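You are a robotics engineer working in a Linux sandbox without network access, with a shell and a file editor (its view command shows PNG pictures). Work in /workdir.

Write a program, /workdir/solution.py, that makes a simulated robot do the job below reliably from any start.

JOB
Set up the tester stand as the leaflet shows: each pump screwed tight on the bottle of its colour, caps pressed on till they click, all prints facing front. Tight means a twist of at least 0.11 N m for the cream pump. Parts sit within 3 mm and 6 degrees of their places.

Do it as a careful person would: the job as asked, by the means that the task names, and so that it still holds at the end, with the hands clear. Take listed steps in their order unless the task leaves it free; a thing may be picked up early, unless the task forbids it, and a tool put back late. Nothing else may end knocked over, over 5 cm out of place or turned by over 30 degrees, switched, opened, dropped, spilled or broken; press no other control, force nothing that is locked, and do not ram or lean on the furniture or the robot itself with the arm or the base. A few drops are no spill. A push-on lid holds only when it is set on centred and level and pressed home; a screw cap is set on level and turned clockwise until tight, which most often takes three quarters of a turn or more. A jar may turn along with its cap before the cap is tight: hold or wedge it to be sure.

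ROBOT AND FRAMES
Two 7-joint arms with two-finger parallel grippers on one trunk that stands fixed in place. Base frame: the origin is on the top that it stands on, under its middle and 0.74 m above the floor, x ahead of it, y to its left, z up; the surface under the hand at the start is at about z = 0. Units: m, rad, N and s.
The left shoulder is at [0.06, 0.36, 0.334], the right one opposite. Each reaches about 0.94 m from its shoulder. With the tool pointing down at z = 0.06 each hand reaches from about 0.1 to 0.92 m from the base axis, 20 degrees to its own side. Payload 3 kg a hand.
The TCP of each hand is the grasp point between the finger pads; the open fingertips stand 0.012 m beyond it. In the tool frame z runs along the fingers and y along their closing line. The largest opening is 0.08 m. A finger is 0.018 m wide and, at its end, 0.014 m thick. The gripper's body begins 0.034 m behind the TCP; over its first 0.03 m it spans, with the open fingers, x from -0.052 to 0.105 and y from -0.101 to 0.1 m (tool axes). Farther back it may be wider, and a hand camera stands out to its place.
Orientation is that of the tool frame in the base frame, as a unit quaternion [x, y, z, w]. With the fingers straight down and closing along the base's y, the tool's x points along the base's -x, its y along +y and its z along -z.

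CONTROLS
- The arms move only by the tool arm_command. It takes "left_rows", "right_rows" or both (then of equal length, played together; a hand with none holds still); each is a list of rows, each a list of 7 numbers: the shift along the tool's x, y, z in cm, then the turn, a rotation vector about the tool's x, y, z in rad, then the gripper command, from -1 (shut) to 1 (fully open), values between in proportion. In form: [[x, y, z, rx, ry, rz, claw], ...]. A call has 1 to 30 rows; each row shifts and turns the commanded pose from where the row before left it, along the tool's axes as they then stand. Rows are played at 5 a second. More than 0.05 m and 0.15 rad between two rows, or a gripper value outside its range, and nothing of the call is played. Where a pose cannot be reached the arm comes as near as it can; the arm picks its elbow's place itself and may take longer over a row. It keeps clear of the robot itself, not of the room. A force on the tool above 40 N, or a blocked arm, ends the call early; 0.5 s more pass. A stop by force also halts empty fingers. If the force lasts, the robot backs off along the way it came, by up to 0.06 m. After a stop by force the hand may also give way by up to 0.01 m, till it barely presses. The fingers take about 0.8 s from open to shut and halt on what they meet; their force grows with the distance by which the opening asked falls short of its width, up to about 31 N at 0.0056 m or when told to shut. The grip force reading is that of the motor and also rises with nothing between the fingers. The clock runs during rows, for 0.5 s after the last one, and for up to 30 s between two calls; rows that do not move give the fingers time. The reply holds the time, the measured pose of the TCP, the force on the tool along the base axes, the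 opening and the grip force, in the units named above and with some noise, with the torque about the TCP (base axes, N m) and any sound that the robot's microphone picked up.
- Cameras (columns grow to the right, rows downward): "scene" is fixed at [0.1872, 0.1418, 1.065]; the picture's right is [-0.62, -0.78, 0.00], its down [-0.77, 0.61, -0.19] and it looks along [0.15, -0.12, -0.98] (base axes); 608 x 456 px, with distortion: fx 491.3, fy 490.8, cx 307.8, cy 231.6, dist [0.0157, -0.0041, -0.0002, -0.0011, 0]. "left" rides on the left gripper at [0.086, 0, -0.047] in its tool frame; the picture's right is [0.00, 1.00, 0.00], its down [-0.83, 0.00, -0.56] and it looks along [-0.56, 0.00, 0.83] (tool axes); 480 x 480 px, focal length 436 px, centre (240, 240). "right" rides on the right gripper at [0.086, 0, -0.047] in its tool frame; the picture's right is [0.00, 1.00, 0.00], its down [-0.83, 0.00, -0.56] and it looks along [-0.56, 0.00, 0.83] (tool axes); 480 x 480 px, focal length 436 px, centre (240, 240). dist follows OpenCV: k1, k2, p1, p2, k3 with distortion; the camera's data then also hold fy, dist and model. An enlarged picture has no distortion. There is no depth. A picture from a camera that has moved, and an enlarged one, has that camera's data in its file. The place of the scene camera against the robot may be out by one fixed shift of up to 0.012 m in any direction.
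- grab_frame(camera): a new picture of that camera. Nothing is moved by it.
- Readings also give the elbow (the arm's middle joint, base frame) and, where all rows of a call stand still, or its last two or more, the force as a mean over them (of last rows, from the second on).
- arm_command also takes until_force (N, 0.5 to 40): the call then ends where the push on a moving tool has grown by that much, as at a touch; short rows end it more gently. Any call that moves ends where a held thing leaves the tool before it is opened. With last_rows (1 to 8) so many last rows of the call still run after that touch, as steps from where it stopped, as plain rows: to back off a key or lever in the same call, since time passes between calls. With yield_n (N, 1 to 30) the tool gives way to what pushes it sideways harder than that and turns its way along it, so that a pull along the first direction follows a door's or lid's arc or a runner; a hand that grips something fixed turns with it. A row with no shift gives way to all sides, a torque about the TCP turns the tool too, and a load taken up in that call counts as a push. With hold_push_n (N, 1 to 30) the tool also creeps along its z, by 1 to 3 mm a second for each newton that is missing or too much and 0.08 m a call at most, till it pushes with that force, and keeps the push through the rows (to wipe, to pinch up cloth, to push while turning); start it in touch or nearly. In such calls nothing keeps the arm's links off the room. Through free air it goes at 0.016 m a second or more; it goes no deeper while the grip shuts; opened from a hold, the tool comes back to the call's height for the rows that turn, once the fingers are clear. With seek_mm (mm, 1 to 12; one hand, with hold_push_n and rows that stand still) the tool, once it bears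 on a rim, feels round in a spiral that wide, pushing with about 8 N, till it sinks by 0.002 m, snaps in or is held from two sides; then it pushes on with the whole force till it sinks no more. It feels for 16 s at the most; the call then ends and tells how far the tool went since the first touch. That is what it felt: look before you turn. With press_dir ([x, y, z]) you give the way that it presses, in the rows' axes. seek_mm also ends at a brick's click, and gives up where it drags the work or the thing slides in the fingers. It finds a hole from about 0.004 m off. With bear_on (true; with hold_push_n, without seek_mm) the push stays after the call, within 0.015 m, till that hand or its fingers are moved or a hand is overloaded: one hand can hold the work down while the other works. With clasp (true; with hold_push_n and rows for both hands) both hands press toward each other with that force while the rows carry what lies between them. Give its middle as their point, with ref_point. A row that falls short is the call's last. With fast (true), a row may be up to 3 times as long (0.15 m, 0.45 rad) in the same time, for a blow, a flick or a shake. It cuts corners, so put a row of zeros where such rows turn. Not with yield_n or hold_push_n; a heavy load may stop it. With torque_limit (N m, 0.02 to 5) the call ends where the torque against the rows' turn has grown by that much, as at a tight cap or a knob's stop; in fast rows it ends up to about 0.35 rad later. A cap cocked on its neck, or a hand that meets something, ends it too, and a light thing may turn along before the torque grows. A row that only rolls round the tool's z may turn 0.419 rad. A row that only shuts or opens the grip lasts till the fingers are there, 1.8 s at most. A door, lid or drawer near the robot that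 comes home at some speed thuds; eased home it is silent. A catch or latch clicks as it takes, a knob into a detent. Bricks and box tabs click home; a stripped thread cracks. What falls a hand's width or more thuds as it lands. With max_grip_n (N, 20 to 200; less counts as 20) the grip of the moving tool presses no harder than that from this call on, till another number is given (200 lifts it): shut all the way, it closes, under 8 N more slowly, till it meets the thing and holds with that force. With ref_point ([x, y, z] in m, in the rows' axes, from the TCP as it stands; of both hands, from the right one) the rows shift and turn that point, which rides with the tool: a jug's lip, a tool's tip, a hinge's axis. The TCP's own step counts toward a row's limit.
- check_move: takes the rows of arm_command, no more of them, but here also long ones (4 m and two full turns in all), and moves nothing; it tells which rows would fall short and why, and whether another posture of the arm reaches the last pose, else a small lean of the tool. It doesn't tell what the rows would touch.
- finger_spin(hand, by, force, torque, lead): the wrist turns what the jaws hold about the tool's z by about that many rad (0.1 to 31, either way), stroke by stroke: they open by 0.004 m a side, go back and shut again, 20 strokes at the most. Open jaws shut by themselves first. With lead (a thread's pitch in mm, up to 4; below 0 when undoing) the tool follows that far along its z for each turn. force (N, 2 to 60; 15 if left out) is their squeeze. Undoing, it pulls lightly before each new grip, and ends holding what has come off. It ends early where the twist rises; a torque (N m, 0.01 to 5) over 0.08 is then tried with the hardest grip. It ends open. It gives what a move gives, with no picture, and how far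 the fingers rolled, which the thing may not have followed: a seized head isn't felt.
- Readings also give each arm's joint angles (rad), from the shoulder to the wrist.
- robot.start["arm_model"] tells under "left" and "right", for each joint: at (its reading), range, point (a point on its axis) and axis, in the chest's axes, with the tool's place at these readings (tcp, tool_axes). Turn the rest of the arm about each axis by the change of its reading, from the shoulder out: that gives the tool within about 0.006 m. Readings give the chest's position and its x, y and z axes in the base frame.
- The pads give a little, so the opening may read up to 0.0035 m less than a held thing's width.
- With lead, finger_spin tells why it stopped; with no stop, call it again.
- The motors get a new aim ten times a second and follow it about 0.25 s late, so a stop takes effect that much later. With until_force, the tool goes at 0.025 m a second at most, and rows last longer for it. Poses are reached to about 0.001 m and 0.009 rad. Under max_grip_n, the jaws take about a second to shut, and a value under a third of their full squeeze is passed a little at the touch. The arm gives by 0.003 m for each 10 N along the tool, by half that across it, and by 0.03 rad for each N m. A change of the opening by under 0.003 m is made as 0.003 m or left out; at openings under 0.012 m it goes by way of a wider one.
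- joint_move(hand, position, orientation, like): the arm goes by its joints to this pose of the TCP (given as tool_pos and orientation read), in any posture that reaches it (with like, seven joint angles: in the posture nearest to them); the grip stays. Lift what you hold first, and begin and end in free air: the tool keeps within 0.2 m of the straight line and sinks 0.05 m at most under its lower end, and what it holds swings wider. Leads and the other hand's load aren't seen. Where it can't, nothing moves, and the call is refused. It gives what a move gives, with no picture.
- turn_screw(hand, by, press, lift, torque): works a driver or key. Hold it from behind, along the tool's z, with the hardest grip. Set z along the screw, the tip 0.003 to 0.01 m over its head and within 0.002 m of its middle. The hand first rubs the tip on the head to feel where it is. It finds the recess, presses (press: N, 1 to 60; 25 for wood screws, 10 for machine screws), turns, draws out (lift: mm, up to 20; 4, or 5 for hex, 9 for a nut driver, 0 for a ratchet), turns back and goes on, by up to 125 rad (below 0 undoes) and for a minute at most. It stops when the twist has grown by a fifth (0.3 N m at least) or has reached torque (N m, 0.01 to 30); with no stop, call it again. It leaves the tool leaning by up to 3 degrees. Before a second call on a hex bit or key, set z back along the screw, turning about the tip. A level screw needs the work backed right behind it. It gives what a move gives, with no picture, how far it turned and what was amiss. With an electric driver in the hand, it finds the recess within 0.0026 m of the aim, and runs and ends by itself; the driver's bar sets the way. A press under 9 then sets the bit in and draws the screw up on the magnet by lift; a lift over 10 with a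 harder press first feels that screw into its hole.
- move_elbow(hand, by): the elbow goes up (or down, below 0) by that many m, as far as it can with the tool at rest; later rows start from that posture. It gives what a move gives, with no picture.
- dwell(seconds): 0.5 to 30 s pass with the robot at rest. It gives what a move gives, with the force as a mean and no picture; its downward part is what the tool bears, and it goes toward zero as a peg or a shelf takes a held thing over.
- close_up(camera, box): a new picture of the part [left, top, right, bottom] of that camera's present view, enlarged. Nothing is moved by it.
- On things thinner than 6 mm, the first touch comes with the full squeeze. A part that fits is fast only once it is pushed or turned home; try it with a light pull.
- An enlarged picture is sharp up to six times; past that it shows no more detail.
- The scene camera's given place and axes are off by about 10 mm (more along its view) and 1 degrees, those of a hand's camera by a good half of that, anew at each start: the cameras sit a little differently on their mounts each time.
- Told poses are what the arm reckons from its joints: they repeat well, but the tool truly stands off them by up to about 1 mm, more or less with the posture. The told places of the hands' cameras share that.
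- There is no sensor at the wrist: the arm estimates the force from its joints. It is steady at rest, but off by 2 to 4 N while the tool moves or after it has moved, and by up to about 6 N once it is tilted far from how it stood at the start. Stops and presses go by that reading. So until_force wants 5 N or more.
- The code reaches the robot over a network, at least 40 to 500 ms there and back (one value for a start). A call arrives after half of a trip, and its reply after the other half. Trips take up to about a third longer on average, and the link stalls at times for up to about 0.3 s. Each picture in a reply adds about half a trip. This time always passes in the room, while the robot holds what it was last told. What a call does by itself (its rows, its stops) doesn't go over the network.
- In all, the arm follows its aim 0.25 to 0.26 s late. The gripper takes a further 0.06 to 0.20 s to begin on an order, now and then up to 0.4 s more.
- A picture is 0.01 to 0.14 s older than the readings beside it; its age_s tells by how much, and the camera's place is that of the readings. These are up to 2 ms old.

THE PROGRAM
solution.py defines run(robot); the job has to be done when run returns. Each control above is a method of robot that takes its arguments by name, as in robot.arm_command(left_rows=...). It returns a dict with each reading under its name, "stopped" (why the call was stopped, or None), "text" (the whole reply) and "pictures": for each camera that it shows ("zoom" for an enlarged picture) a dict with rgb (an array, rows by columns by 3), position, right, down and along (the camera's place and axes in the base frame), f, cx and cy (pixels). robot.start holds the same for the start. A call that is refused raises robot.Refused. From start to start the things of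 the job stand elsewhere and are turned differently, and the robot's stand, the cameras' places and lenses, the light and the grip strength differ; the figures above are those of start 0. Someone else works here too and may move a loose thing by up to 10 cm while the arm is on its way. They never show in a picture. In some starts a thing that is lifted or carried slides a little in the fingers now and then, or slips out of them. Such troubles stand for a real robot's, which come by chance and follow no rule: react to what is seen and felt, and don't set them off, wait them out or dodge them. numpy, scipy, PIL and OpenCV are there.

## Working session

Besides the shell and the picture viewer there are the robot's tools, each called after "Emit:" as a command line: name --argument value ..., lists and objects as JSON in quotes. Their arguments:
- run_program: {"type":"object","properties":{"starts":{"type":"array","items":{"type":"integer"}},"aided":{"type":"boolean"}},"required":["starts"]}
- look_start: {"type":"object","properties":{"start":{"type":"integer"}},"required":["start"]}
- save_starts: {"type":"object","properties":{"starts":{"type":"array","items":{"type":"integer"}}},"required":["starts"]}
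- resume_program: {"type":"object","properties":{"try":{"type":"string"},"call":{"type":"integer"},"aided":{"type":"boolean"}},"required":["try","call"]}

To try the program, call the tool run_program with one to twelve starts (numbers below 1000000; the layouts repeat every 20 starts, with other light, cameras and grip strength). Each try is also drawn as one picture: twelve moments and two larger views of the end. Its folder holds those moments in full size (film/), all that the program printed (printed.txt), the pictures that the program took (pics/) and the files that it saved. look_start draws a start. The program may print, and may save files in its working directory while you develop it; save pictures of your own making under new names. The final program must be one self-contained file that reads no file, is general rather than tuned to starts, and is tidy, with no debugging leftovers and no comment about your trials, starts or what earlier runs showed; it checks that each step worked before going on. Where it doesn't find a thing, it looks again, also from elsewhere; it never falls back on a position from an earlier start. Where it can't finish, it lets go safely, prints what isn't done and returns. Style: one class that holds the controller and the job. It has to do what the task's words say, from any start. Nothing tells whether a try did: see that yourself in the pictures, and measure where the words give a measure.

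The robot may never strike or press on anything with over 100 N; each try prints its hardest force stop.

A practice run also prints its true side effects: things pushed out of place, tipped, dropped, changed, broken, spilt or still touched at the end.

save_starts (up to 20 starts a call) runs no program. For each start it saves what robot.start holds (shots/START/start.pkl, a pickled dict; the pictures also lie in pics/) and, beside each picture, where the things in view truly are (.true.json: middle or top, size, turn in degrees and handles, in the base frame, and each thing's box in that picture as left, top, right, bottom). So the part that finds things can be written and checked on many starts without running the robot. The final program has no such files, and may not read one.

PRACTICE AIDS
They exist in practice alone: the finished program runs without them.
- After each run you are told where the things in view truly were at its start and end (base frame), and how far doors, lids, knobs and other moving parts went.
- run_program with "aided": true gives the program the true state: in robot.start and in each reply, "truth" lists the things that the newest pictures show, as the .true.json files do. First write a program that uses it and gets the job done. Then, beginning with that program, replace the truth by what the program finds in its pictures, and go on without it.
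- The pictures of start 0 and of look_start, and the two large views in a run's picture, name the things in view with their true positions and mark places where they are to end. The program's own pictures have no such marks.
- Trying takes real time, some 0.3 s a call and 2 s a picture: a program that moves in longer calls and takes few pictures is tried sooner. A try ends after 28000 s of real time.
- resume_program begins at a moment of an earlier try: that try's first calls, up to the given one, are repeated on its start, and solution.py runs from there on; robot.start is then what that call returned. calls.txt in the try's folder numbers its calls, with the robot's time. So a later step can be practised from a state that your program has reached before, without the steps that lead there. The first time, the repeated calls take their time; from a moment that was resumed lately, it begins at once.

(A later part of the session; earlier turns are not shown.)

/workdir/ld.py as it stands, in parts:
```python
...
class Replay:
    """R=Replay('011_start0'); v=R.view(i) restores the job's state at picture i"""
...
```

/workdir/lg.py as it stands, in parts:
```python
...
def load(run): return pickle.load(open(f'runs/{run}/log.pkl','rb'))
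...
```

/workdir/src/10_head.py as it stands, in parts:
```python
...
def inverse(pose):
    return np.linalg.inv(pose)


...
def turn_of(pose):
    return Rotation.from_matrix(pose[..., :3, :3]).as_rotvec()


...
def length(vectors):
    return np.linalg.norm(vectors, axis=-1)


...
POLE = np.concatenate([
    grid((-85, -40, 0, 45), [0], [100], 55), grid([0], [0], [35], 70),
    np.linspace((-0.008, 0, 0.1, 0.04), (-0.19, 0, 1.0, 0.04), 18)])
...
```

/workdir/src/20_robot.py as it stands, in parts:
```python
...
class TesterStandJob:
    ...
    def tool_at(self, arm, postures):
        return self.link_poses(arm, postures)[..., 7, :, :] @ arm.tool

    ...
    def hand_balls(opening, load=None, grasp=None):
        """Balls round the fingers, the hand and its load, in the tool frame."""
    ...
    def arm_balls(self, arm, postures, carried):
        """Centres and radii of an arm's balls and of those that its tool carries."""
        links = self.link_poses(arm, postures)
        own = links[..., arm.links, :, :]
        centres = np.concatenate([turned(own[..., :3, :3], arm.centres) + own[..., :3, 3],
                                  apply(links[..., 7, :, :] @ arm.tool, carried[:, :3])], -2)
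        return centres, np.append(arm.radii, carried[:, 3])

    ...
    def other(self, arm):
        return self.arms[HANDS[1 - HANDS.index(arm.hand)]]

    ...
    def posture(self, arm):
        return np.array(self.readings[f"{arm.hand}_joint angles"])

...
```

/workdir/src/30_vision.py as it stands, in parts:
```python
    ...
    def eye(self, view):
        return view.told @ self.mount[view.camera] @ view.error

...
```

View /workdir/runs/019_start29/film.png

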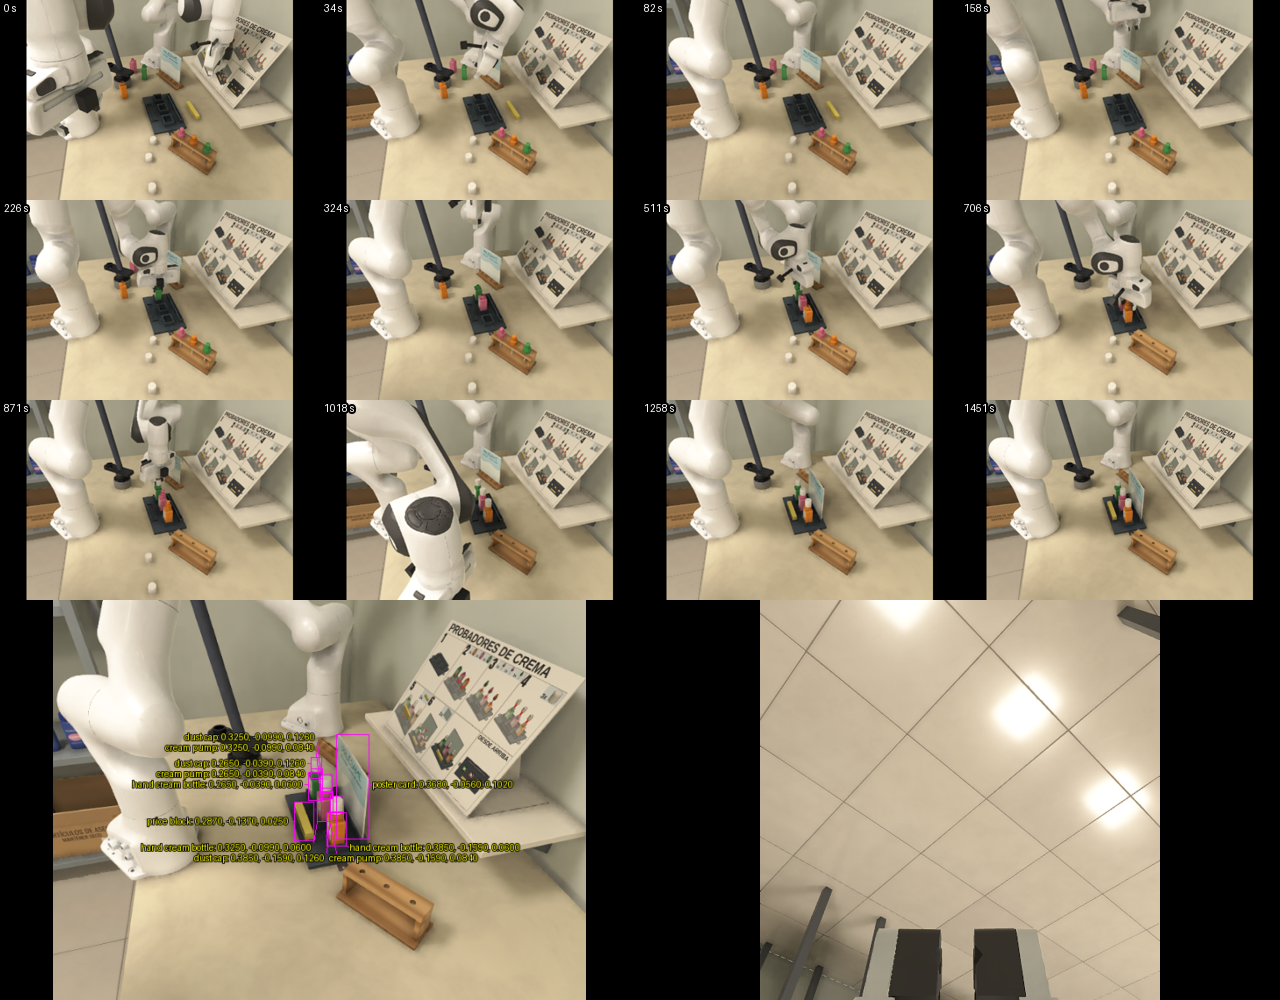

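```bash
cd /workdir && cat > t26.py <<'EOF'
from ld import *
tot=0; big=0
for run in sorted(glob.glob('runs/019_*')):
    R=Replay(run[5:]); j=R.j
    for c in R.d['calls']:
        if c['control']=='joint_move' and c['by']!='REFUSED':
            j.readings=c['reply']; arm=j.arms[c['hand']]; like=np.array(c['k']['like']); d=j.posture(arm)-like; tot+=1
            if abs(d).max()>0.12:
                big+=1; room=np.minimum(like-arm.limits[:,0],arm.limits[:,1]-like)
                print(run[9:],c['n'],c['hand'][0],'like',like.round(2),'d',d.round(2),'room',room.min().round(2),room.argmin(),'STOP' if c['reply']['stopped'] else '')
print(tot,big); print(arm.limits.T)
EOF
OMP_NUM_THREADS=1 python t26.py | cut -c1-190
```

```text
start14 10 r like [ 0.65 -0.08  0.22  1.94 -0.05  1.52 -0.29] d [-0.13 -0.    0.12  0.    0.01 -0.   -0.01] room 1.1 3 
start14 19 l like [ 0.54  0.05  0.25  2.14 -0.21  0.96 -1.45] d [-0.21  0.    0.21 -0.   -0.01  0.    0.01] room 0.89 3 
start14 90 l like [ 0.77 -0.04  0.1   2.48  0.01  0.71  0.87] d [-0.13 -0.    0.13  0.    0.01 -0.   -0.01] room 0.56 3 
start14 108 r like [ 1.16  0.01  0.13  2.42 -0.    0.72 -2.61] d [-0.25  0.    0.25 -0.   -0.01  0.    0.01] room 0.62 3 
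start14 236 r like [ 0.13 -0.    0.74  2.49  0.    0.65 -2.97] d [ 0.27  0.   -0.27 -0.   -0.   -0.    0.  ] room 0.55 3 
start14 470 l like [ 0.85  0.01  0.47  2.57 -0.01  0.56 -0.25] d [ 0.2  -0.   -0.19 -0.    0.    0.01 -0.  ] room 0.47 3 
start21 20 l like [-1.45 -0.97  0.92  1.18 -0.87  1.78 -0.55] d [ 0.2   0.29  0.29 -0.04 -0.43  0.24  0.1 ] room 0.76 1 
start21 76 r like [ 1.26  0.01 -1.34  2.56 -0.03  1.19 -0.05] d [-0.75 -0.01  0.75 -0.   -0.01  0.    0.01] room 0.47 3 
start21 135 r like [ 0.34  0.    0.07  1.7  -0.    1.44 -1.15] d [-0.19  0.    0.19  0.   -0.    0.    0.01] room 1.34 3 
start21 151 r like [ 0.06  0.01  0.91  2.36 -0.23  1.01 -0.86] d [-0.12  0.01  0.12 -0.   -0.    0.    0.  ] room 0.68 3 
start21 408 l like [0.33 0.   0.   1.7  0.   1.44 0.09] d [-0.13  0.    0.12 -0.    0.    0.   -0.  ] room 1.34 3 
start21 590 r like [-0.26  0.07 -0.32  2.5   0.04  0.58 -1.37] d [ 0.13  0.01 -0.13 -0.    0.02  0.   -0.02] room 0.54 3 
start21 772 r like [0.84 0.   0.   1.7  0.   1.44 0.67] d [-0.13 -0.    0.13  0.    0.   -0.   -0.  ] room 1.34 3 
start21 791 r like [ 0.44  0.06  0.33  1.79 -0.01  1.3  -1.33] d [ 0.17 -0.   -0.18  0.    0.01 -0.   -0.01] room 1.25 3 
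start21 855 r like [ 0.34  0.05  0.42  1.79 -0.01  1.29 -1.33] d [ 0.15 -0.   -0.15 -0.    0.01 -0.   -0.01] room 1.25 3 
start21 882 r like [ 0.47 -0.03  0.33  2.04 -0.33  1.23 -1.17] d [-0.12 -0.    0.12  0.    0.    0.   -0.  ] room 0.99 3 
start21 890 r like [0.84 0.   0.   1.7  0.   1.44 0.67] d [-0.14 -0.    0.14  0.    0.    0.   -0.  ] room 1.34 3 
start21 909 r like [ 0.41  0.06  0.35  1.79 -0.    1.3  -1.33] d [ 0.24 -0.   -0.24 -0.    0.01  0.   -0.01] room 1.25 3 
start21 963 r like [ 0.41  0.05  0.35  1.79 -0.    1.29 -1.33] d [ 0.24 -0.   -0.25  0.    0.02 -0.   -0.01] room 1.24 3 
start21 1019 r like [ 0.36  0.06  0.41  1.79 -0.01  1.29 -1.33] d [ 0.25 -0.   -0.25  0.    0.01  0.   -0.01] room 1.25 3 
start21 1073 r like [ 0.41  0.06  0.35  1.79 -0.01  1.3  -1.33] d [ 0.22 -0.   -0.22 -0.    0.01  0.   -0.01] room 1.25 3 
start21 1127 r like [ 0.42  0.06  0.34  1.79 -0.    1.3  -1.33] d [ 0.18 -0.   -0.19 -0.    0.01 -0.   -0.  ] room 1.25 3 
start29 91 r like [ 0.71  0.04  0.55  2.44  0.4   0.72 -1.89] d [-0.26  0.01  0.26 -0.   -0.03 -0.    0.02] room 0.6 3 
start29 95 r like [-0.26 -0.01  0.78  2.51 -0.39  1.02 -0.25] d [ 0.14  0.01 -0.14 -0.   -0.01  0.01  0.02] room 0.53 3 
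start29 130 r like [ 1.29 -1.58  0.42  2.91 -0.29  1.75  1.74] d [ 0.24  0.09 -0.12 -0.02 -0.11  0.09  0.21] room 0.12 3 
start29 147 l like [ 1.23 -1.2   0.17  2.18  0.7   2.31  0.09] d [ 0.49  0.06 -0.08  0.05 -0.12 -0.25  0.32] room 0.52 1 STOP
start29 599 l like [ 1.23 -1.3   0.49  2.33  0.09  1.86 -0.23] d [ 0.26  0.12 -0.06  0.   -0.12 -0.01  0.22] room 0.43 1 
start29 642 l like [-1.95 -1.2   0.    2.3   0.    2.04 -2.89] d [-0.12 -0.    0.03  0.    0.03  0.   -0.1 ] room 0.53 1 
start29 646 l like [-0.44 -1.29 -0.25  1.84  0.25  1.55 -2.45] d [-0.71  0.22 -0.1  -0.06  0.54  0.31 -0.43] room 0.44 1 
start29 647 l like [-0.83 -0.91  0.33  2.13  0.73  1.55 -2.96] d [-0.09 -0.1  -0.24 -0.07 -0.01  0.02  0.07] room 0.68 6 STOP
start29 699 r like [ 1.99 -1.03  0.43  2.17 -0.18  1.98  0.1 ] d [ 0.36  0.11 -0.13 -0.01 -0.11  0.07  0.25] room 0.7 1 
start29 710 r like [ 1.52  0.04 -0.32  2.17  0.26  0.92 -1.57] d [-0.13 -0.    0.13  0.   -0.   -0.    0.01] room 0.87 3 
start30 83 r like [-0.35 -0.06  0.09  2.61  0.19  0.84 -2.77] d [-0.12  0.    0.12 -0.    0.01 -0.   -0.  ] room 0.42 3 
start30 124 l like [ 0.63 -0.25 -1.23  2.83  2.59 -0.46 -3.13] d [ 0.05 -0.05 -0.02  0.02 -0.1  -0.02  0.13] room 0.12 5 
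start30 158 l like [-0.18 -1.61 -0.46  2.92 -1.17  0.76 -2.51] d [-0.94  0.59  0.39 -0.4  -1.31 -1.34  1.63] room 0.12 1 
start30 200 l like [ 0.58  0.    0.    1.7   0.    1.44 -1.64] d [ 0.2 -0.  -0.2  0.   0.  -0.   0. ] room 1.34 3 
start30 201 l like [ 0.37 -0.07  0.11  2.39  0.08  1.42 -3.05] d [ 0.19  0.   -0.19  0.   -0.01 -0.    0.01] room 0.6 6 
start30 328 r like [ 0.24 -0.01  0.2   2.5  -0.27  0.42  0.67] d [ 0.14 -0.   -0.15  0.    0.   -0.01 -0.  ] room 0.53 3 
start30 610 r like [ 0.87  0.05 -0.1   2.05  0.02  1.02 -0.81] d [-0.22  0.    0.22 -0.   -0.01  0.    0.01] room 0.98 3 
start30 623 l like [-0.69 -0.08 -0.11  2.2   0.    1.03 -2.37] d [ 0.18 -0.   -0.17 -0.   -0.01  0.    0.01] room 0.83 3 
start30 665 r like [ 0.87  0.05 -0.1   2.05  0.02  1.02 -0.81] d [-0.29  0.    0.29  0.   -0.02  0.    0.01] room 0.98 3 
start30 678 l like [-0.69 -0.08 -0.11  2.2   0.    1.03 -2.37] d [ 0.18 -0.   -0.17 -0.   -0.01  0.    0.01] room 0.83 3 
start30 720 r like [ 0.87  0.05 -0.1   2.05  0.02  1.02 -0.81] d [-0.25 -0.    0.25  0.   -0.01 -0.    0.01] room 0.98 3 
start30 733 l like [-0.69 -0.08 -0.11  2.2   0.    1.03 -2.37] d [ 0.18 -0.01 -0.17  0.   -0.02 -0.    0.01] room 0.83 3 
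start30 741 l like [ 1.01 -0.05  0.07  2.3   0.23  0.81 -1.17] d [-0.13 -0.    0.13  0.    0.   -0.   -0.  ] room 0.74 3 
start30 775 r like [ 0.87  0.05 -0.1   2.05  0.02  1.02 -0.81] d [-0.19  0.    0.19 -0.   -0.01  0.    0.01] room 0.98 3 
start30 788 l like [-0.69 -0.08 -0.11  2.2   0.    1.03 -2.37] d [ 0.18 -0.   -0.17  0.   -0.02 -0.    0.02] room 0.83 3 
start30 830 r like [ 0.87  0.05 -0.1   2.05  0.02  1.02 -0.81] d [-0.23  0.    0.24 -0.   -0.01  0.    0.01] room 0.98 3 
start30 885 r like [ 0.87  0.05 -0.1   2.05  0.02  1.02 -0.81] d [-0.25  0.    0.25 -0.   -0.02  0.    0.01] room 0.98 3 
start30 940 r like [ 0.87  0.05 -0.1   2.05  0.02  1.02 -0.81] d [-0.28  0.    0.28 -0.   -0.01  0.    0.  ] room 0.98 3 
start30 953 l like [-0.69 -0.08 -0.11  2.2   0.    1.03 -2.37] d [ 0.15 -0.   -0.14 -0.   -0.02  0.    0.01] room 0.83 3 
start31 101 l like [-1.19 -0.08  0.21  2.49  0.02  0.74 -3.13] d [ 0.19  0.   -0.19  0.   -0.02 -0.    0.01] room 0.52 6 
start31 145 r like [ 0.34  0.05  0.25  2.25  0.66  0.97 -2.01] d [-0.12  0.    0.12 -0.   -0.01  0.    0.01] room 0.79 3 
start31 445 r like [ 0.21 -0.06  0.35  2.68  0.04  0.52 -2.17] d [ 0.16  0.   -0.16  0.   -0.02 -0.01  0.01] room 0.36 3 
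start31 643 l like [-0.33  0.01  0.07  2.1   0.    1.05 -2.89] d [-0.18  0.    0.18 -0.   -0.    0.    0.01] room 0.76 6 
start31 647 l like [-0.82  0.06 -0.25  2.1   0.01  1.18 -3.17] d [-0.21 -0.    0.21  0.   -0.01 -0.    0.  ] room 0.48 6 
start31 696 l like [-0.82  0.06 -0.25  2.1   0.01  1.18 -3.17] d [-0.21 -0.    0.21  0.   -0.01 -0.    0.01] room 0.48 6 
start31 745 l like [-0.82  0.06 -0.25  2.1   0.01  1.18 -3.17] d [-0.2   0.    0.2  -0.   -0.01  0.    0.01] room 0.48 6 
start31 790 l like [-0.33  0.01  0.07  2.1   0.    1.05 -2.89] d [-0.19  0.    0.19 -0.01 -0.    0.01  0.  ] room 0.76 6 
start31 794 l like [-0.82  0.06 -0.25  2.1   0.01  1.18 -3.17] d [-0.2  -0.    0.2  -0.   -0.01  0.    0.01] room 0.48 6 
start31 838 l like [-0.33  0.01  0.07  2.1   0.    1.05 -2.89] d [-0.19  0.    0.19 -0.   -0.    0.    0.  ] room 0.76 6 
start31 842 l like [-0.82  0.06 -0.25  2.1   0.01  1.18 -3.17] d [-0.21  0.    0.21 -0.   -0.01  0.    0.01] room 0.48 6 
start31 886 l like [-0.33  0.01  0.07  2.1   0.    1.05 -2.89] d [-0.18  0.    0.18  0.   -0.   -0.   -0.  ] room 0.76 6 
start31 890 l like [-0.82  0.06 -0.25  2.1   0.01  1.18 -3.17] d [-0.2  -0.    0.2  -0.   -0.01  0.    0.01] room 0.48 6 
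start31 938 l like [-0.82  0.06 -0.25  2.1   0.01  1.18 -3.17] d [-0.2  -0.    0.2  -0.   -0.01 -0.    0.01] room 0.48 6 
start33 33 l like [1.04 0.   0.   1.7  0.   1.44 0.23] d [-0.14 -0.    0.14  0.    0.   -0.   -0.  ] room 1.34 3 
start33 149 l like [ 0.74 -0.06  0.42  2.8  -2.36 -0.27 -1.45] d [-0.15 -0.01  0.13  0.01  0.06 -0.01 -0.08] room 0.24 3 
start33 159 l like [ 0.74 -0.06  0.42  2.8  -2.36 -0.27 -1.45] d [-0.13 -0.01  0.12  0.01  0.04 -0.   -0.04] room 0.24 3 
start33 232 l like [-0.99 -0.96  0.84  1.44  0.57  1.82 -0.34] d [ 0.34  0.3   0.1   0.03 -0.38 -0.13  0.26] room 0.77 1 
start36 199 r like [ 0.27 -0.1  -0.13  2.67 -0.07  0.22  0.07] d [-0.12 -0.    0.13 -0.    0.05  0.   -0.04] room 0.36 3 
start39 186 r like [ 1.62 -0.1  -0.48  2.53 -0.07  0.7   0.99] d [-0.14  0.    0.14  0.    0.02 -0.   -0.02] room 0.5 3 
start39 305 r like [ 2.07 -0.01 -1.2   2.49 -0.01  0.65 -2.61] d [-0.49  0.    0.49 -0.    0.01 -0.   -0.  ] room 0.55 3 
start39 554 r like [ 0.15 -0.    0.72  2.49  0.    0.65 -1.67] d [-0.14 -0.    0.14  0.    0.   -0.01  0.  ] room 0.55 3 
start39 568 r like [ 1.34  0.04 -0.28  2.56 -0.7   0.47  0.11] d [-0.17 -0.    0.17 -0.   -0.    0.01  0.01] room 0.47 3 
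start39 588 r like [ 0.02 -0.    0.86  2.49  0.    0.65 -1.67] d [-0.14 -0.01  0.14  0.    0.   -0.01  0.  ] room 0.54 3 
start39 610 r like [ 1.35  0.04 -0.29  2.57 -0.7   0.46  0.11] d [-0.19 -0.    0.19 -0.   -0.01  0.    0.  ] room 0.47 3 
start39 670 r like [ 1.28  0.11 -0.24  2.05 -0.54  0.52 -2.21] d [-0.17 -0.    0.18 -0.01 -0.03  0.01  0.02] room 0.98 3 
start39 1048 l like [ 0.07 -0.03 -0.26  2.01 -0.11  1.74 -0.17] d [ 0.29 -0.   -0.28 -0.   -0.01  0.    0.01] room 1.02 3 
start39 1102 l like [ 0.26  0.05 -0.01  1.92  0.14  1.75  0.23] d [-0.17 -0.    0.18  0.   -0.   -0.    0.01] room 1.12 3 
start39 1104 l like [ 0.07 -0.03 -0.26  2.01 -0.11  1.74 -0.17] d [-0.2   0.    0.21 -0.    0.    0.   -0.  ] room 1.02 3 
start39 1149 l like [ 0.77  0.    0.    1.7   0.    1.44 -1.41] d [-0.15  0.    0.15 -0.    0.    0.    0.  ] room 1.34 3 
2410 81
[[-2.8623 -1.7279 -2.8623  0.1047 -2.8623 -0.576  -3.6477]
 [ 2.8623  1.7279  2.8623  3.0369  2.8623  3.1241  2.0769]]
```

```bash
cd /workdir && cat > t27.py <<'EOF'
from ld import *
rows=[]
for run in sorted(glob.glob('runs/01[789]_*')):
    try: R=Replay(run[5:])
    except Exception as e: print(run,e); continue
    j=R.j
    for c in R.d.get('calls',[]):
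        if c['control']=='joint_move':
            j.readings=c['reply']; arm=j.arms[c['hand']]; like=np.array(c['k']['like'])
            ref=c['by']=='REFUSED'
            car=j.hand_balls(0.08)
            cen,rad=j.arm_balls(arm,like,car); cen2,_=j.arm_balls(arm,j.posture(arm),car)
            dev=length(cen-cen2).max() if not ref else -1
            links=np.append(arm.links,np.full(len(car),7))
            gp=(cdist(cen,POLE[:,:3])-POLE[:,3]-rad[:,None]).min(1)
            o=j.other(arm); oc,orad=j.arm_balls(o,j.posture(o),car)
            go=(cdist(cen,oc)-orad-rad[:,None])[links>=2].min()
            k=np.where(links>=2,gp,9).argmin()
            rows.append((run[5:],c['n'],c['hand'],dev,gp[k],links[k],go,like,c['before'],j.tool_at(arm,like)[:3,3],cen[12],bool(c['reply'].get('stopped')) and not ref))
pickle.dump(rows,open('jm.pkl','wb'))
print(len(rows))
for r in rows:
    if r[3]>0.03: print(r[0],r[1],r[2][0],f"dev {r[3]:.3f} pole {r[4]:.3f} l{r[5]} other {r[6]:.3f}",r[7].round(2),'tool',r[9].round(2),'elb',r[10].round(2),'STOP'*r[11])
g=np.array([r[4] for r in rows if 0<=r[3]<0.03]); print(np.percentile(g,[0,1,5,20]))
EOF
OMP_NUM_THREADS=1 timeout 500 python t27.py | cut -c1-200
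```

```text
runs/017_start14 [Errno 2] No such file or directory: 'runs/017_start14/log.pkl'
runs/017_start16 [Errno 2] No such file or directory: 'runs/017_start16/log.pkl'
4112
017_start18 385 r dev 0.037 pole 0.271 l2 other 0.436 [ 0.6  -0.18 -0.74  2.58 -0.2   0.71  0.52] tool [ 0.49 -0.41  0.21] elb [ 0.21 -0.42  0.64] STOP
017_start4 74 r dev 0.084 pole 0.134 l6 other 0.221 [-0.38  1.36  2.55  2.41 -1.23  2.19 -1.47] tool [ 0.23 -0.05  0.49] elb [ 0.35 -0.35  0.56] 
018_start27 82 r dev 0.037 pole 0.091 l5 other 0.090 [ 1.75 -0.02 -0.55  2.45 -0.02  0.71  0.55] tool [0.23 0.09 0.21] elb [ 0.13 -0.18  0.64] 
018_start32 154 l dev 0.047 pole 0.064 l5 other 0.125 [ 0.13 -0.02  1.1   2.59  0.03  0.56 -3.53] tool [ 0.21 -0.06  0.16] elb [0.12 0.18 0.62] 
018_start37 84 r dev 0.030 pole 0.158 l2 other 0.271 [-1.79 -0.7   1.1   2.92  0.98  1.09 -2.93] tool [ 0.26 -0.55  0.15] elb [ 0.24 -0.3   0.58] 
019_start21 20 l dev 0.082 pole 0.076 l2 other 0.137 [-1.45 -0.97  0.92  1.18 -0.87  1.78 -0.55] tool [0.34 0.22 0.93] elb [0.12 0.04 0.64] 
019_start21 76 r dev 0.044 pole 0.266 l2 other 0.275 [ 1.26  0.01 -1.34  2.56 -0.03  1.19 -0.05] tool [ 0.37 -0.39  0.15] elb [ 0.26 -0.37  0.62] 
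019_start21 662 r dev 0.041 pole 0.118 l7 other 0.083 [ 2.35 -1.61 -1.05  2.92 -1.58  1.72 -3.46] tool [ 0.23 -0.05  0.28] elb [ 0.35 -0.43  0.42] 
019_start29 129 r dev 0.032 pole 0.286 l7 other 0.465 [ 1.72 -1.21  0.94  2.27  0.12  1.2   1.83] tool [-0.34 -0.25  0.53] elb [-0.06 -0.64  0.56] 
019_start29 130 r dev 0.090 pole 0.117 l6 other 0.374 [ 1.29 -1.58  0.42  2.91 -0.29  1.75  1.74] tool [ 0.13 -0.24  0.41] elb [-0.08 -0.58  0.5 ] 
019_start29 147 l dev 0.136 pole 0.169 l6 other 0.388 [ 1.23 -1.2   0.17  2.18  0.7   2.31  0.09] tool [-0.1   0.27  0.61] elb [-0.05  0.58  0.64] STOP
019_start29 599 l dev 0.086 pole 0.107 l7 other 0.316 [ 1.23 -1.3   0.49  2.33  0.09  1.86 -0.23] tool [-0.04  0.19  0.55] elb [-0.12  0.57  0.59] 
019_start29 642 l dev 0.036 pole 0.101 l3 other 0.171 [-1.95 -1.2   0.    2.3   0.    2.04 -2.89] tool [0.01 0.48 0.57] elb [0.14 0.15 0.64] 
019_start29 646 l dev 0.189 pole 0.110 l3 other 0.349 [-0.44 -1.29 -0.25  1.84  0.25  1.55 -2.45] tool [0.09 0.46 0.84] elb [-0.24  0.27  0.61] 
019_start29 647 l dev 0.179 pole 0.052 l3 other 0.235 [-0.83 -0.91  0.33  2.13  0.73  1.55 -2.96] tool [0.42 0.34 0.64] elb [0.   0.2  0.69] STOP
019_start29 699 r dev 0.096 pole 0.170 l7 other 0.440 [ 1.99 -1.03  0.43  2.17 -0.18  1.98  0.1 ] tool [-0.1  -0.24  0.59] elb [ 0.06 -0.57  0.66] 
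019_start30 158 l dev 0.337 pole 0.218 l2 other 0.465 [-0.18 -1.61 -0.46  2.92 -1.17  0.76 -2.51] tool [0.27 0.58 0.55] elb [-0.21  0.39  0.49] 
019_start33 232 l dev 0.105 pole 0.020 l3 other 0.117 [-0.99 -0.96  0.84  1.44  0.57  1.82 -0.34] tool [0.4  0.04 0.69] elb [0.   0.07 0.65] 
[0.0081 0.0321 0.0731 0.1506]
```

```bash
cd /workdir && cat > t28.py <<'EOF'
import pickle,numpy as np
np.set_printoptions(precision=2,suppress=True,linewidth=170)
rows=pickle.load(open('jm.pkl','rb'))
seen=set()
for r in sorted(rows,key=lambda r:r[7][1]):
    q=r[7]
    if abs(q[1])>0.8 and abs(q[2])+abs(q[4])>0.05 and r[0][:3]=='019':
        k=tuple(q.round(1))
        if k in seen: continue
        seen.add(k); print(r[0][9:],r[1],r[2][0],f"dev {r[3]:.3f} pole {r[4]:.2f}",q,'t',r[9],'e',r[10])
EOF
python t28.py | cut -c1-150 | head -90
```

```text
21 662 r dev 0.041 pole 0.12 [ 2.35 -1.61 -1.05  2.92 -1.58  1.72 -3.46] t [ 0.23 -0.05  0.28] e [ 0.35 -0.43  0.42]
29 124 r dev -1.000 pole 0.06 [ 1.03 -1.61  0.4   2.74  0.33  1.22  1.59] t [ 0.05 -0.12  0.53] e [-0.15 -0.56  0.5 ]
29 125 r dev 0.021 pole 0.12 [ 1.24 -1.61  0.45  2.92 -0.26  1.73  1.69] t [ 0.13 -0.24  0.41] e [-0.1  -0.58  0.49]
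30 158 l dev 0.337 pole 0.22 [-0.18 -1.61 -0.46  2.92 -1.17  0.76 -2.51] t [0.27 0.58 0.55] e [-0.21  0.39  0.49]
29 130 r dev 0.090 pole 0.12 [ 1.29 -1.58  0.42  2.91 -0.29  1.75  1.74] t [ 0.13 -0.24  0.41] e [-0.08 -0.58  0.5 ]
29 599 l dev 0.086 pole 0.11 [ 1.23 -1.3   0.49  2.33  0.09  1.86 -0.23] t [-0.04  0.19  0.55] e [-0.12  0.57  0.59]
29 646 l dev 0.189 pole 0.11 [-0.44 -1.29 -0.25  1.84  0.25  1.55 -2.45] t [0.09 0.46 0.84] e [-0.24  0.27  0.61]
14 519 r dev 0.008 pole 0.14 [ 0.88 -1.25  0.16  2.74 -0.01  1.41  0.59] t [ 0.19 -0.16  0.44] e [-0.09 -0.49  0.6 ]
29 126 r dev 0.012 pole 0.29 [ 1.69 -1.24  0.94  2.26  0.17  1.21  1.79] t [-0.34 -0.25  0.53] e [-0.07 -0.65  0.55]
33 133 l dev 0.004 pole 0.30 [ 0.86 -1.22 -0.27  2.52 -0.22  1.93 -1.56] t [0.23 0.32 0.47] e [-0.04  0.56  0.62]
29 625 r dev 0.005 pole 0.25 [ 1.17 -1.22 -0.51  2.92 -0.47  1.43 -2.61] t [ 0.26 -0.23  0.31] e [ 0.07 -0.56  0.57]
29 129 r dev 0.032 pole 0.29 [ 1.72 -1.21  0.94  2.27  0.12  1.2   1.83] t [-0.34 -0.25  0.53] e [-0.06 -0.64  0.56]
29 147 l dev 0.136 pole 0.17 [ 1.23 -1.2   0.17  2.18  0.7   2.31  0.09] t [-0.1   0.27  0.61] e [-0.05  0.58  0.64]
29 663 l dev 0.007 pole 0.22 [ 1.03 -1.19 -0.04  2.43 -0.02  1.76 -0.55] t [0.17 0.21 0.54] e [-0.04  0.54  0.63]
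29 637 r dev 0.002 pole 0.12 [ 1.75 -1.19  0.05  2.56 -0.48  1.63 -0.02] t [ 0.11 -0.14  0.52] e [ 0.08 -0.55  0.63]
29 632 r dev 0.020 pole 0.12 [ 1.81 -1.18  0.02  2.55 -0.51  1.66  0.03] t [ 0.11 -0.14  0.52] e [ 0.1  -0.55  0.63]
30 88 l dev 0.001 pole 0.04 [-0.67 -1.14  0.1   2.74  0.35  1.57  1.47] t [0.28 0.42 0.41] e [-0.06  0.24  0.62]
31 73 l dev 0.011 pole 0.27 [ 0.32 -1.14 -1.08  2.92 -1.01  1.27 -3.13] t [0.29 0.53 0.21] e [-0.07  0.57  0.52]
31 22 l dev 0.005 pole 0.19 [ 0.38 -1.14  0.16  2.86  0.02  1.5  -0.93] t [0.25 0.27 0.35] e [-0.1   0.39  0.61]
21 25 r dev 0.003 pole 0.22 [ 0.32 -1.11  0.06  2.86  0.16  1.52  0.71] t [ 0.24 -0.26  0.35] e [-0.09 -0.4   0.61]
31 75 l dev 0.008 pole 0.27 [ 0.35 -1.11 -1.06  2.89 -0.97  1.51 -3.13] t [0.25 0.53 0.21] e [-0.06  0.58  0.53]
36 587 l dev 0.006 pole 0.15 [ 0.9  -1.06  0.1   2.7   0.02  1.23  0.26] t [0.22 0.11 0.44] e [-0.05  0.46  0.64]
31 28 l dev 0.004 pole 0.14 [-0.13 -1.06  0.51  2.92  0.52  1.4   0.35] t [0.27 0.25 0.28] e [-0.07  0.25  0.6 ]
29 584 r dev 0.004 pole 0.24 [ 0.18 -1.05 -0.02  2.91  0.18  1.24 -1.37] t [ 0.31 -0.29  0.33] e [-0.07 -0.39  0.62]
21 31 r dev 0.013 pole 0.25 [ 1.09 -1.04 -0.49  2.92 -0.51  1.39 -0.37] t [ 0.27 -0.24  0.28] e [ 0.07 -0.52  0.6 ]
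29 699 r dev 0.096 pole 0.17 [ 1.99 -1.03  0.43  2.17 -0.18  1.98  0.1 ] t [-0.1  -0.24  0.59] e [ 0.06 -0.57  0.66]
29 677 r dev 0.007 pole 0.05 [ 1.3  -1.01  0.28  2.92 -0.33  1.5   0.2 ] t [ 0.15 -0.17  0.32] e [-0.02 -0.46  0.62]
29 638 r dev 0.008 pole 0.05 [ 1.33 -1.01  0.25  2.92 -0.35  1.51  0.21] t [ 0.15 -0.17  0.32] e [-0.01 -0.47  0.62]
29 21 r dev 0.002 pole 0.18 [ 0.5  -0.99  0.17  2.8   0.24  1.46  0.63] t [ 0.23 -0.19  0.35] e [-0.06 -0.39  0.63]
31 38 l dev 0.001 pole 0.11 [-0.36 -0.99  0.04  2.78  0.15  1.93  0.19] t [0.2  0.37 0.35] e [-0.05  0.31  0.64]
21 205 r dev 0.012 pole 0.05 [-0.51 -0.98  0.6   2.65  0.49  1.4  -1.81] t [ 0.36 -0.28  0.37] e [-0.01 -0.19  0.62]
36 25 r dev 0.005 pole 0.17 [ 0.17 -0.98  0.33  2.76  0.31  1.5   0.19] t [ 0.26 -0.21  0.35] e [-0.07 -0.32  0.63]
29 37 l dev 0.008 pole 0.06 [ 1.48 -0.97  0.13  2.77  0.08  1.94 -0.05] t [0.04 0.22 0.35] e [0.02 0.47 0.64]
21 20 l dev 0.082 pole 0.08 [-1.45 -0.97  0.92  1.18 -0.87  1.78 -0.55] t [0.34 0.22 0.93] e [0.12 0.04 0.64]
33 232 l dev 0.105 pole 0.02 [-0.99 -0.96  0.84  1.44  0.57  1.82 -0.34] t [0.4  0.04 0.69] e [0.   0.07 0.65]
31 624 l dev 0.002 pole 0.13 [-0.21 -0.96  0.2   2.75  0.09  1.93 -0.13] t [0.2  0.35 0.35] e [-0.04  0.3   0.64]
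29 648 l dev 0.020 pole 0.07 [-0.85 -0.95 -0.09  1.65  0.65  1.91 -2.77] t [0.21 0.39 0.83] e [-0.1   0.21  0.7 ]
14 234 l dev 0.006 pole 0.07 [-1.09 -0.95  0.19  2.92 -0.02  0.18 -1.46] t [0.3  0.68 0.47] e [0.04 0.25 0.63]
36 49 r dev 0.007 pole 0.17 [ 0.03 -0.94  0.38  2.71  0.42  1.93  0.19] t [ 0.19 -0.22  0.35] e [-0.06 -0.29  0.64]
31 669 l dev 0.001 pole 0.18 [-0.03 -0.93  0.05  2.75  0.04  1.92 -0.01] t [0.2  0.35 0.35] e [-0.04  0.35  0.65]
30 156 l dev 0.010 pole 0.31 [ 0.83 -0.93 -0.97  2.92 -0.85  1.08 -2.41] t [0.36 0.36 0.21] e [0.07 0.57 0.57]
36 34 r dev 0.004 pole 0.10 [ 0.17 -0.93  0.68  2.81  0.47  1.32 -0.65] t [ 0.24 -0.15  0.28] e [-0.08 -0.26  0.61]
29 643 l dev 0.003 pole 0.09 [-1.8  -0.93 -0.15  2.87 -0.13  1.21 -2.89] t [-0.04  0.61  0.31] e [0.05 0.26 0.63]
33 63 r dev 0.002 pole 0.22 [ 0.29 -0.93  0.13  2.77  0.21  1.42  0.67] t [ 0.28 -0.23  0.35] e [-0.04 -0.36  0.65]
29 704 r dev 0.003 pole 0.17 [ 2.35 -0.92  0.3   2.16 -0.29  2.05  0.35] t [-0.1  -0.24  0.59] e [ 0.13 -0.51  0.69]
29 647 l dev 0.179 pole 0.05 [-0.83 -0.91  0.33  2.13  0.73  1.55 -2.96] t [0.42 0.34 0.64] e [0.   0.2  0.69]
29 645 l dev 0.005 pole 0.09 [-1.77 -0.91 -0.12  2.46 -0.09  1.61 -2.89] t [-0.04  0.61  0.47] e [0.06 0.24 0.68]
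36 609 r dev 0.010 pole 0.13 [ 0.04 -0.91  0.6   2.63  0.35  1.94 -0.21] t [ 0.18 -0.2   0.35] e [-0.07 -0.25  0.64]
33 233 l dev 0.005 pole 0.07 [-1.12 -0.91  0.47  1.91  0.1   1.81 -0.04] t [0.34 0.44 0.66] e [0.06 0.16 0.69]
14 518 r dev 0.002 pole 0.11 [-0.37 -0.9   0.08  2.57  0.    1.35  0.29] t [ 0.35 -0.45  0.44] e [-0.03 -0.31  0.67]
30 21 l dev 0.003 pole 0.17 [ 0.55 -0.89  0.19  2.75  0.03  1.37 -0.93] t [0.26 0.19 0.35] e [-0.04  0.38  0.65]
39 642 l dev 0.005 pole 0.17 [ 0.78 -0.89  0.06  2.88  0.02  0.87  0.11] t [0.29 0.11 0.34] e [-0.01  0.41  0.64]
29 131 r dev 0.002 pole 0.16 [ 0.56 -0.88  0.2   2.71 -0.14  1.38  1.57] t [ 0.29 -0.2   0.37] e [-0.04 -0.38  0.65]
21 732 r dev 0.007 pole 0.13 [ 0.96 -0.87  0.07  2.85  0.07  1.18 -2.69] t [ 0.2  -0.12  0.31] e [ 0.   -0.42  0.64]
30 546 l dev 0.001 pole 0.18 [-0.1  -0.87 -0.11  2.67 -0.08  1.32 -0.73] t [0.35 0.43 0.39] e [-0.03  0.37  0.66]
39 46 r dev 0.004 pole 0.10 [-0.52 -0.84  0.07  2.7   0.07  1.87  0.03] t [ 0.22 -0.42  0.35] e [ 0.   -0.31  0.66]
29 28 r dev 0.005 pole 0.14 [ 0.53 -0.84  0.33  2.88  0.13  1.18 -0.97] t [ 0.25 -0.17  0.28] e [-0.03 -0.35  0.63]
39 685 r dev 0.002 pole 0.12 [-0.46 -0.84  0.02  2.71  0.06  1.87  0.07] t [ 0.22 -0.42  0.35] e [-0.01 -0.32  0.66]
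31 532 l dev 0.002 pole 0.09 [-0.67 -0.83  0.1   2.66  0.08  1.3  -0.33] t [0.32 0.52 0.39] e [0.01 0.3  0.67]
36 630 r dev 0.007 pole 0.08 [-0.9  -0.83  0.2   2.43  0.16  1.6   0.28] t [ 0.3  -0.52  0.46] e [ 0.03 -0.26  0.69]
36 826 r dev 0.002 pole 0.08 [-0.88 -0.83  0.2   2.42  0.15  1.6   0.3 ] t [ 0.31 -0.52  0.47] e [ 0.03 -0.26  0.69]
31 129 l dev 0.004 pole 0.28 [ 0.44 -0.83 -0.89  2.92 -0.5   1.11 -2.17] t [0.32 0.42 0.21] e [0.02 0.53 0.59]
39 154 l dev 0.025 pole 0.05 [-1.03 -0.82  1.02  2.87  0.85  0.98 -2.01] t [0.38 0.41 0.21] e [0.13 0.17 0.58]
36 588 l dev 0.002 pole 0.13 [-0.36 -0.81  0.06  2.55  0.02  1.26  0.12] t [0.38 0.46 0.44] e [-0.01  0.32  0.68]
30 560 r dev 0.001 pole 0.13 [-0.35 -0.81  0.05  2.55  0.    1.26  0.13] t [ 0.38 -0.46  0.43] e [-0.01 -0.33  0.68]
36 378 r dev 0.003 pole 0.11 [ 1.61  0.81 -1.81  2.84  1.09  0.91  0.55] t [ 0.36 -0.49  0.16] e [ 0.24 -0.2   0.55]
36 843 r dev 0.004 pole 0.19 [0.7  0.81 0.8  1.07 0.03 1.58 1.35] t [0.24 0.32 0.35] e [ 0.29 -0.06  0.57]
39 414 l dev 0.003 pole 0.19 [ 0.7   0.81  0.64  1.49 -0.54  1.02  0.91] t [ 0.32 -0.3   0.16] e [0.29 0.04 0.52]
30 76 l dev 0.003 pole 0.16 [ 0.92  0.82  0.23  1.   -0.24  1.35 -1.49] t [ 0.45 -0.3   0.28] e [0.28 0.04 0.55]
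21 512 r dev 0.008 pole 0.18 [ 1.13  0.82 -1.8   2.84  1.1   0.92 -2.29] t [ 0.27 -0.62  0.15] e [ 0.29 -0.29  0.54]
21 768 r dev 0.016 pole 0.28 [ 0.1   0.82  1.38  1.61 -0.21  1.43  1.47] t [0.25 0.22 0.35] e [ 0.35 -0.16  0.58]
39 80 r dev 0.004 pole 0.21 [-0.24  0.82  1.71  1.99 -0.67  0.88 -3.45] t [0.25 0.23 0.4 ] e [ 0.34 -0.23  0.6 ]
21 104 r dev 0.005 pole 0.18 [ 0.77  0.83  0.49  1.17 -0.37  1.25 -2.69] t [0.41 0.3  0.23] e [ 0.3  -0.05  0.54]
39 81 r dev 0.003 pole 0.18 [-0.1   0.85  1.37  2.15 -0.85  0.55 -3.41] t [0.25 0.23 0.24] e [ 0.36 -0.19  0.53]
30 65 l dev 0.002 pole 0.12 [ 1.07  0.85  0.07  1.22 -0.06  1.07 -1.21] t [ 0.39 -0.32  0.16] e [0.25 0.   0.51]
39 68 r dev 0.007 pole 0.17 [ 0.04  0.86  1.23  2.1  -0.87  0.48 -0.25] t [0.24 0.25 0.21] e [ 0.36 -0.16  0.51]
21 234 r dev 0.007 pole 0.29 [-1.31  0.89  1.74  2.58 -0.34  1.   -1.61] t [ 0.36 -0.12  0.23] e [ 0.3  -0.51  0.54]
14 50 r dev 0.001 pole 0.16 [ 0.84  0.9   0.52  1.12 -0.43  1.22 -1.97] t [0.36 0.34 0.21] e [ 0.28 -0.02  0.52]
36 627 r dev 0.004 pole 0.15 [ 0.87  0.91  0.67  0.87 -0.5   1.48 -0.73] t [0.34 0.36 0.31] e [ 0.26 -0.03  0.54]
30 519 l dev 0.002 pole 0.15 [ 0.92  0.91  0.35  1.17 -0.3   1.11 -1.09] t [ 0.38 -0.33  0.16] e [0.27 0.01 0.5 ]
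21 741 r dev 0.004 pole 0.21 [ 0.69  0.92  0.4   0.76 -0.3   1.5  -0.61] t [0.56 0.23 0.31] e [ 0.34 -0.09  0.54]
39 550 l dev 0.003 pole 0.16 [-0.53  0.93  2.28  2.06 -0.67  1.75  0.59] t [ 0.2  -0.03  0.49] e [0.31 0.33 0.65]
21 739 r dev 0.001 pole 0.20 [ 0.67  0.93  0.87  0.93 -0.65  1.51 -1.29] t [0.4  0.32 0.31] e [ 0.32 -0.06  0.54]
21 90 r dev 0.009 pole 0.19 [-0.07  0.94  1.37  2.1  -2.21  0.91  1.71] t [0.36 0.25 0.24] e [ 0.38 -0.19  0.5 ]
21 260 r dev 0.008 pole 0.32 [-1.39  0.94  1.94  2.51 -0.27  1.18 -1.53] t [ 0.36 -0.12  0.31] e [ 0.28 -0.52  0.57]
36 86 r dev 0.005 pole 0.18 [ 0.75  0.95  0.58  1.05 -0.49  1.26 -3.41] t [0.42 0.32 0.21] e [ 0.31 -0.04  0.51]
36 869 r dev 0.003 pole 0.16 [ 0.81  0.96  0.84  0.86 -0.64  1.52 -0.69] t [0.34 0.36 0.31] e [ 0.28 -0.03  0.53]
14 48 r dev 0.005 pole 0.11 [ 1.12  0.99 -0.02  0.84  0.03  1.33 -2.21] t [0.41 0.35 0.21] e [0.24 0.01 0.5 ]
39 549 l dev 0.009 pole 0.14 [-0.54  1.01  2.2   2.23 -0.76  1.63  0.63] t [ 0.2  -0.03  0.42] e [0.33 0.33 0.61]
39 548 l dev 0.008 pole 0.11 [-0.55  1.02  1.9   2.5  -0.99  1.31  0.7 ] t [ 0.2  -0.03  0.26] e [0.35 0.32 0.54]
```

```bash
cd /workdir && cat > t29.py <<'EOF'
from ld import *
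def jac(j,arm,q):
    T=j.tool_at(arm,q); J=[]
    for k in range(7):
        d=np.zeros(7); d[k]=1e-5; T2=j.tool_at(arm,q+d); J.append(np.r_[T2[:3,3]-T[:3,3],turn_of(T2@inverse(T))]/1e-5)
    return np.array(J).T
def track(j,arm,q,poses):
    for P in poses:
        for _ in range(3):
            T=j.tool_at(arm,q); e=np.r_[P[:3,3]-T[:3,3],turn_of(P@inverse(T))]; J=jac(j,arm,q)
            q=q+J.T@np.linalg.solve(J@J.T+1e-4*np.eye(6),e)
    return q
if __name__=='__main__':
  rows=pickle.load(open('jm.pkl','rb')); cache_={}
  for r in rows:
    if r[3]>0.03 and r[0][:3]=='019':
        R=cache_.get(r[0]) or Replay(r[0]); cache_={r[0]:R}; j=R.j
        cs=R.d['calls']; i=[k for k,c in enumerate(cs) if c['n']==r[1] and c['by']!='REFUSED'][0]; c=cs[i]; arm=j.arms[c['hand']]; j.readings=c['reply']
        like=r[7]; b=c['before']; q=track(j,arm,b,j.tool_at(arm,np.linspace(b,like,30)))
        dt=c['reply']['time']-cs[i-1]['reply']['time']
        print(r[0],r[1],f'dev {r[3]:.2f} dt {dt:.1f}','\n  before',b.round(2),'\n  like  ',like.round(2),'\n  got   ',j.posture(arm).round(2),'\n  minnrm',q.round(2))
EOF
OMP_NUM_THREADS=1 timeout 500 python t29.py
```

```text
019_start21 20 dev 0.08 dt 2.2 
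  before [-1.15 -0.34  0.8   1.47 -0.28  1.67  0.3 ] 
  like   [-1.45 -0.97  0.92  1.18 -0.87  1.78 -0.55] 
  got    [-1.25 -0.69  1.21  1.14 -1.3   2.02 -0.45] 
  minnrm [-1.36 -0.86  1.03  1.16 -1.04  1.87 -0.5 ]
019_start21 76 dev 0.04 dt 5.6 
  before [-0.15 -0.07  0.08  2.58 -0.04  1.23 -0.06] 
  like   [ 1.26  0.01 -1.34  2.56 -0.03  1.19 -0.05] 
  got    [ 0.51  0.   -0.58  2.56 -0.04  1.19 -0.04] 
  minnrm [-0.15  0.    0.07  2.56 -0.04  1.19 -0.04]
019_start21 662 dev 0.04 dt 2.6 
  before [ 2.39 -0.43 -1.43  2.81 -1.9   0.55 -2.56] 
  like   [ 2.35 -1.61 -1.05  2.92 -1.58  1.72 -3.46] 
  got    [ 2.29 -1.5  -1.03  2.92 -1.53  1.6  -3.46] 
  minnrm [ 1.91 -1.03 -0.8   2.94 -1.28  1.05 -3.54]
019_start29 129 dev 0.03 dt 15.5 
  before [ 0.17 -0.75  1.8   2.17  0.58  0.93  1.42] 
  like   [ 1.72 -1.21  0.94  2.27  0.12  1.2   1.83] 
  got    [ 1.79 -1.13  0.93  2.27  0.02  1.19  1.91] 
  minnrm [ 1.61 -1.35  0.94  2.26  0.29  1.23  1.69]
019_start29 130 dev 0.09 dt 1.8 
  before [ 1.79 -1.13  0.93  2.27  0.02  1.19  1.91] 
  like   [ 1.29 -1.58  0.42  2.91 -0.29  1.75  1.74] 
  got    [ 1.52 -1.49  0.3   2.9  -0.4   1.83  1.94] 
  minnrm [ 1.43 -1.51  0.35  2.9  -0.37  1.8   1.87]
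019_start29 147 dev 0.14 dt 3.7 
  before [ 2.09 -0.18  0.58  1.31  0.32  2.19 -0.3 ] 
  like   [ 1.23 -1.2   0.17  2.18  0.7   2.31  0.09] 
  got    [ 1.72 -1.15  0.09  2.23  0.59  2.06  0.41] 
  minnrm [ 1.65 -1.16  0.1   2.22  0.6   2.09  0.37]
019_start29 599 dev 0.09 dt 3.5 
  before [ 1.45 -0.97  0.16  2.76  0.09  1.94 -0.07] 
  like   [ 1.23 -1.3   0.49  2.33  0.09  1.86 -0.23] 
  got    [ 1.49 -1.18  0.43  2.34 -0.03  1.85 -0.01] 
  minnrm [ 1.51 -1.17  0.43  2.34 -0.04  1.85  0.01]
019_start29 642 dev 0.04 dt 4.8 
  before [ 0.   -0.83  0.    1.72  0.    2.24  0.  ] 
  like   [-1.95 -1.2   0.    2.3   0.    2.04 -2.89] 
  got    [-2.07 -1.2   0.03  2.3   0.03  2.04 -2.99] 
  minnrm [ 0.35 -1.58 -0.17  2.17 -0.3   2.53 -0.83]
019_start29 646 dev 0.19 dt 5.6 
  before [-1.78 -0.92 -0.11  2.46 -0.08  1.61 -2.9 ] 
  like   [-0.44 -1.29 -0.25  1.84  0.25  1.55 -2.45] 
  got    [-1.16 -1.06 -0.36  1.78  0.78  1.86 -2.88] 
  minnrm [-1.17 -1.06 -0.36  1.78  0.79  1.87 -2.88]
019_start29 647 dev 0.18 dt 1.5 
  before [-1.16 -1.06 -0.36  1.78  0.78  1.86 -2.88] 
  like   [-0.83 -0.91  0.33  2.13  0.73  1.55 -2.96] 
  got    [-0.92 -1.01  0.09  2.05  0.72  1.57 -2.89] 
  minnrm [-1.05 -0.98  0.39  2.11  0.86  1.67 -3.06]
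019_start29 699 dev 0.10 dt 2.6 
  before [ 1.44 -0.7   0.02  2.4   0.02  1.44 -1.04] 
  like   [ 1.99 -1.03  0.43  2.17 -0.18  1.98  0.1 ] 
  got    [ 2.35 -0.92  0.3   2.16 -0.3   2.05  0.35] 
  minnrm [ 1.47 -1.29  0.53  2.18  0.03  1.95 -0.33]
019_start30 158 dev 0.34 dt 16.6 
  before [ 0.81 -0.91 -0.95  2.92 -0.83  1.06 -2.43] 
  like   [-0.18 -1.61 -0.46  2.92 -1.17  0.76 -2.51] 
  got    [-1.12 -1.02 -0.08  2.52 -2.48 -0.57 -0.88] 
  minnrm [ 0.03 -1.71 -0.49  2.9  -1.32  0.97 -2.43]
019_start33 232 dev 0.10 dt 2.8 
  before [-0.68 -0.16  1.31  1.99 -0.03  1.49 -1.44] 
  like   [-0.99 -0.96  0.84  1.44  0.57  1.82 -0.34] 
  got    [-0.65 -0.66  0.94  1.47  0.19  1.68 -0.08] 
  minnrm [-0.8  -0.79  0.91  1.46  0.36  1.73 -0.2 ]
```

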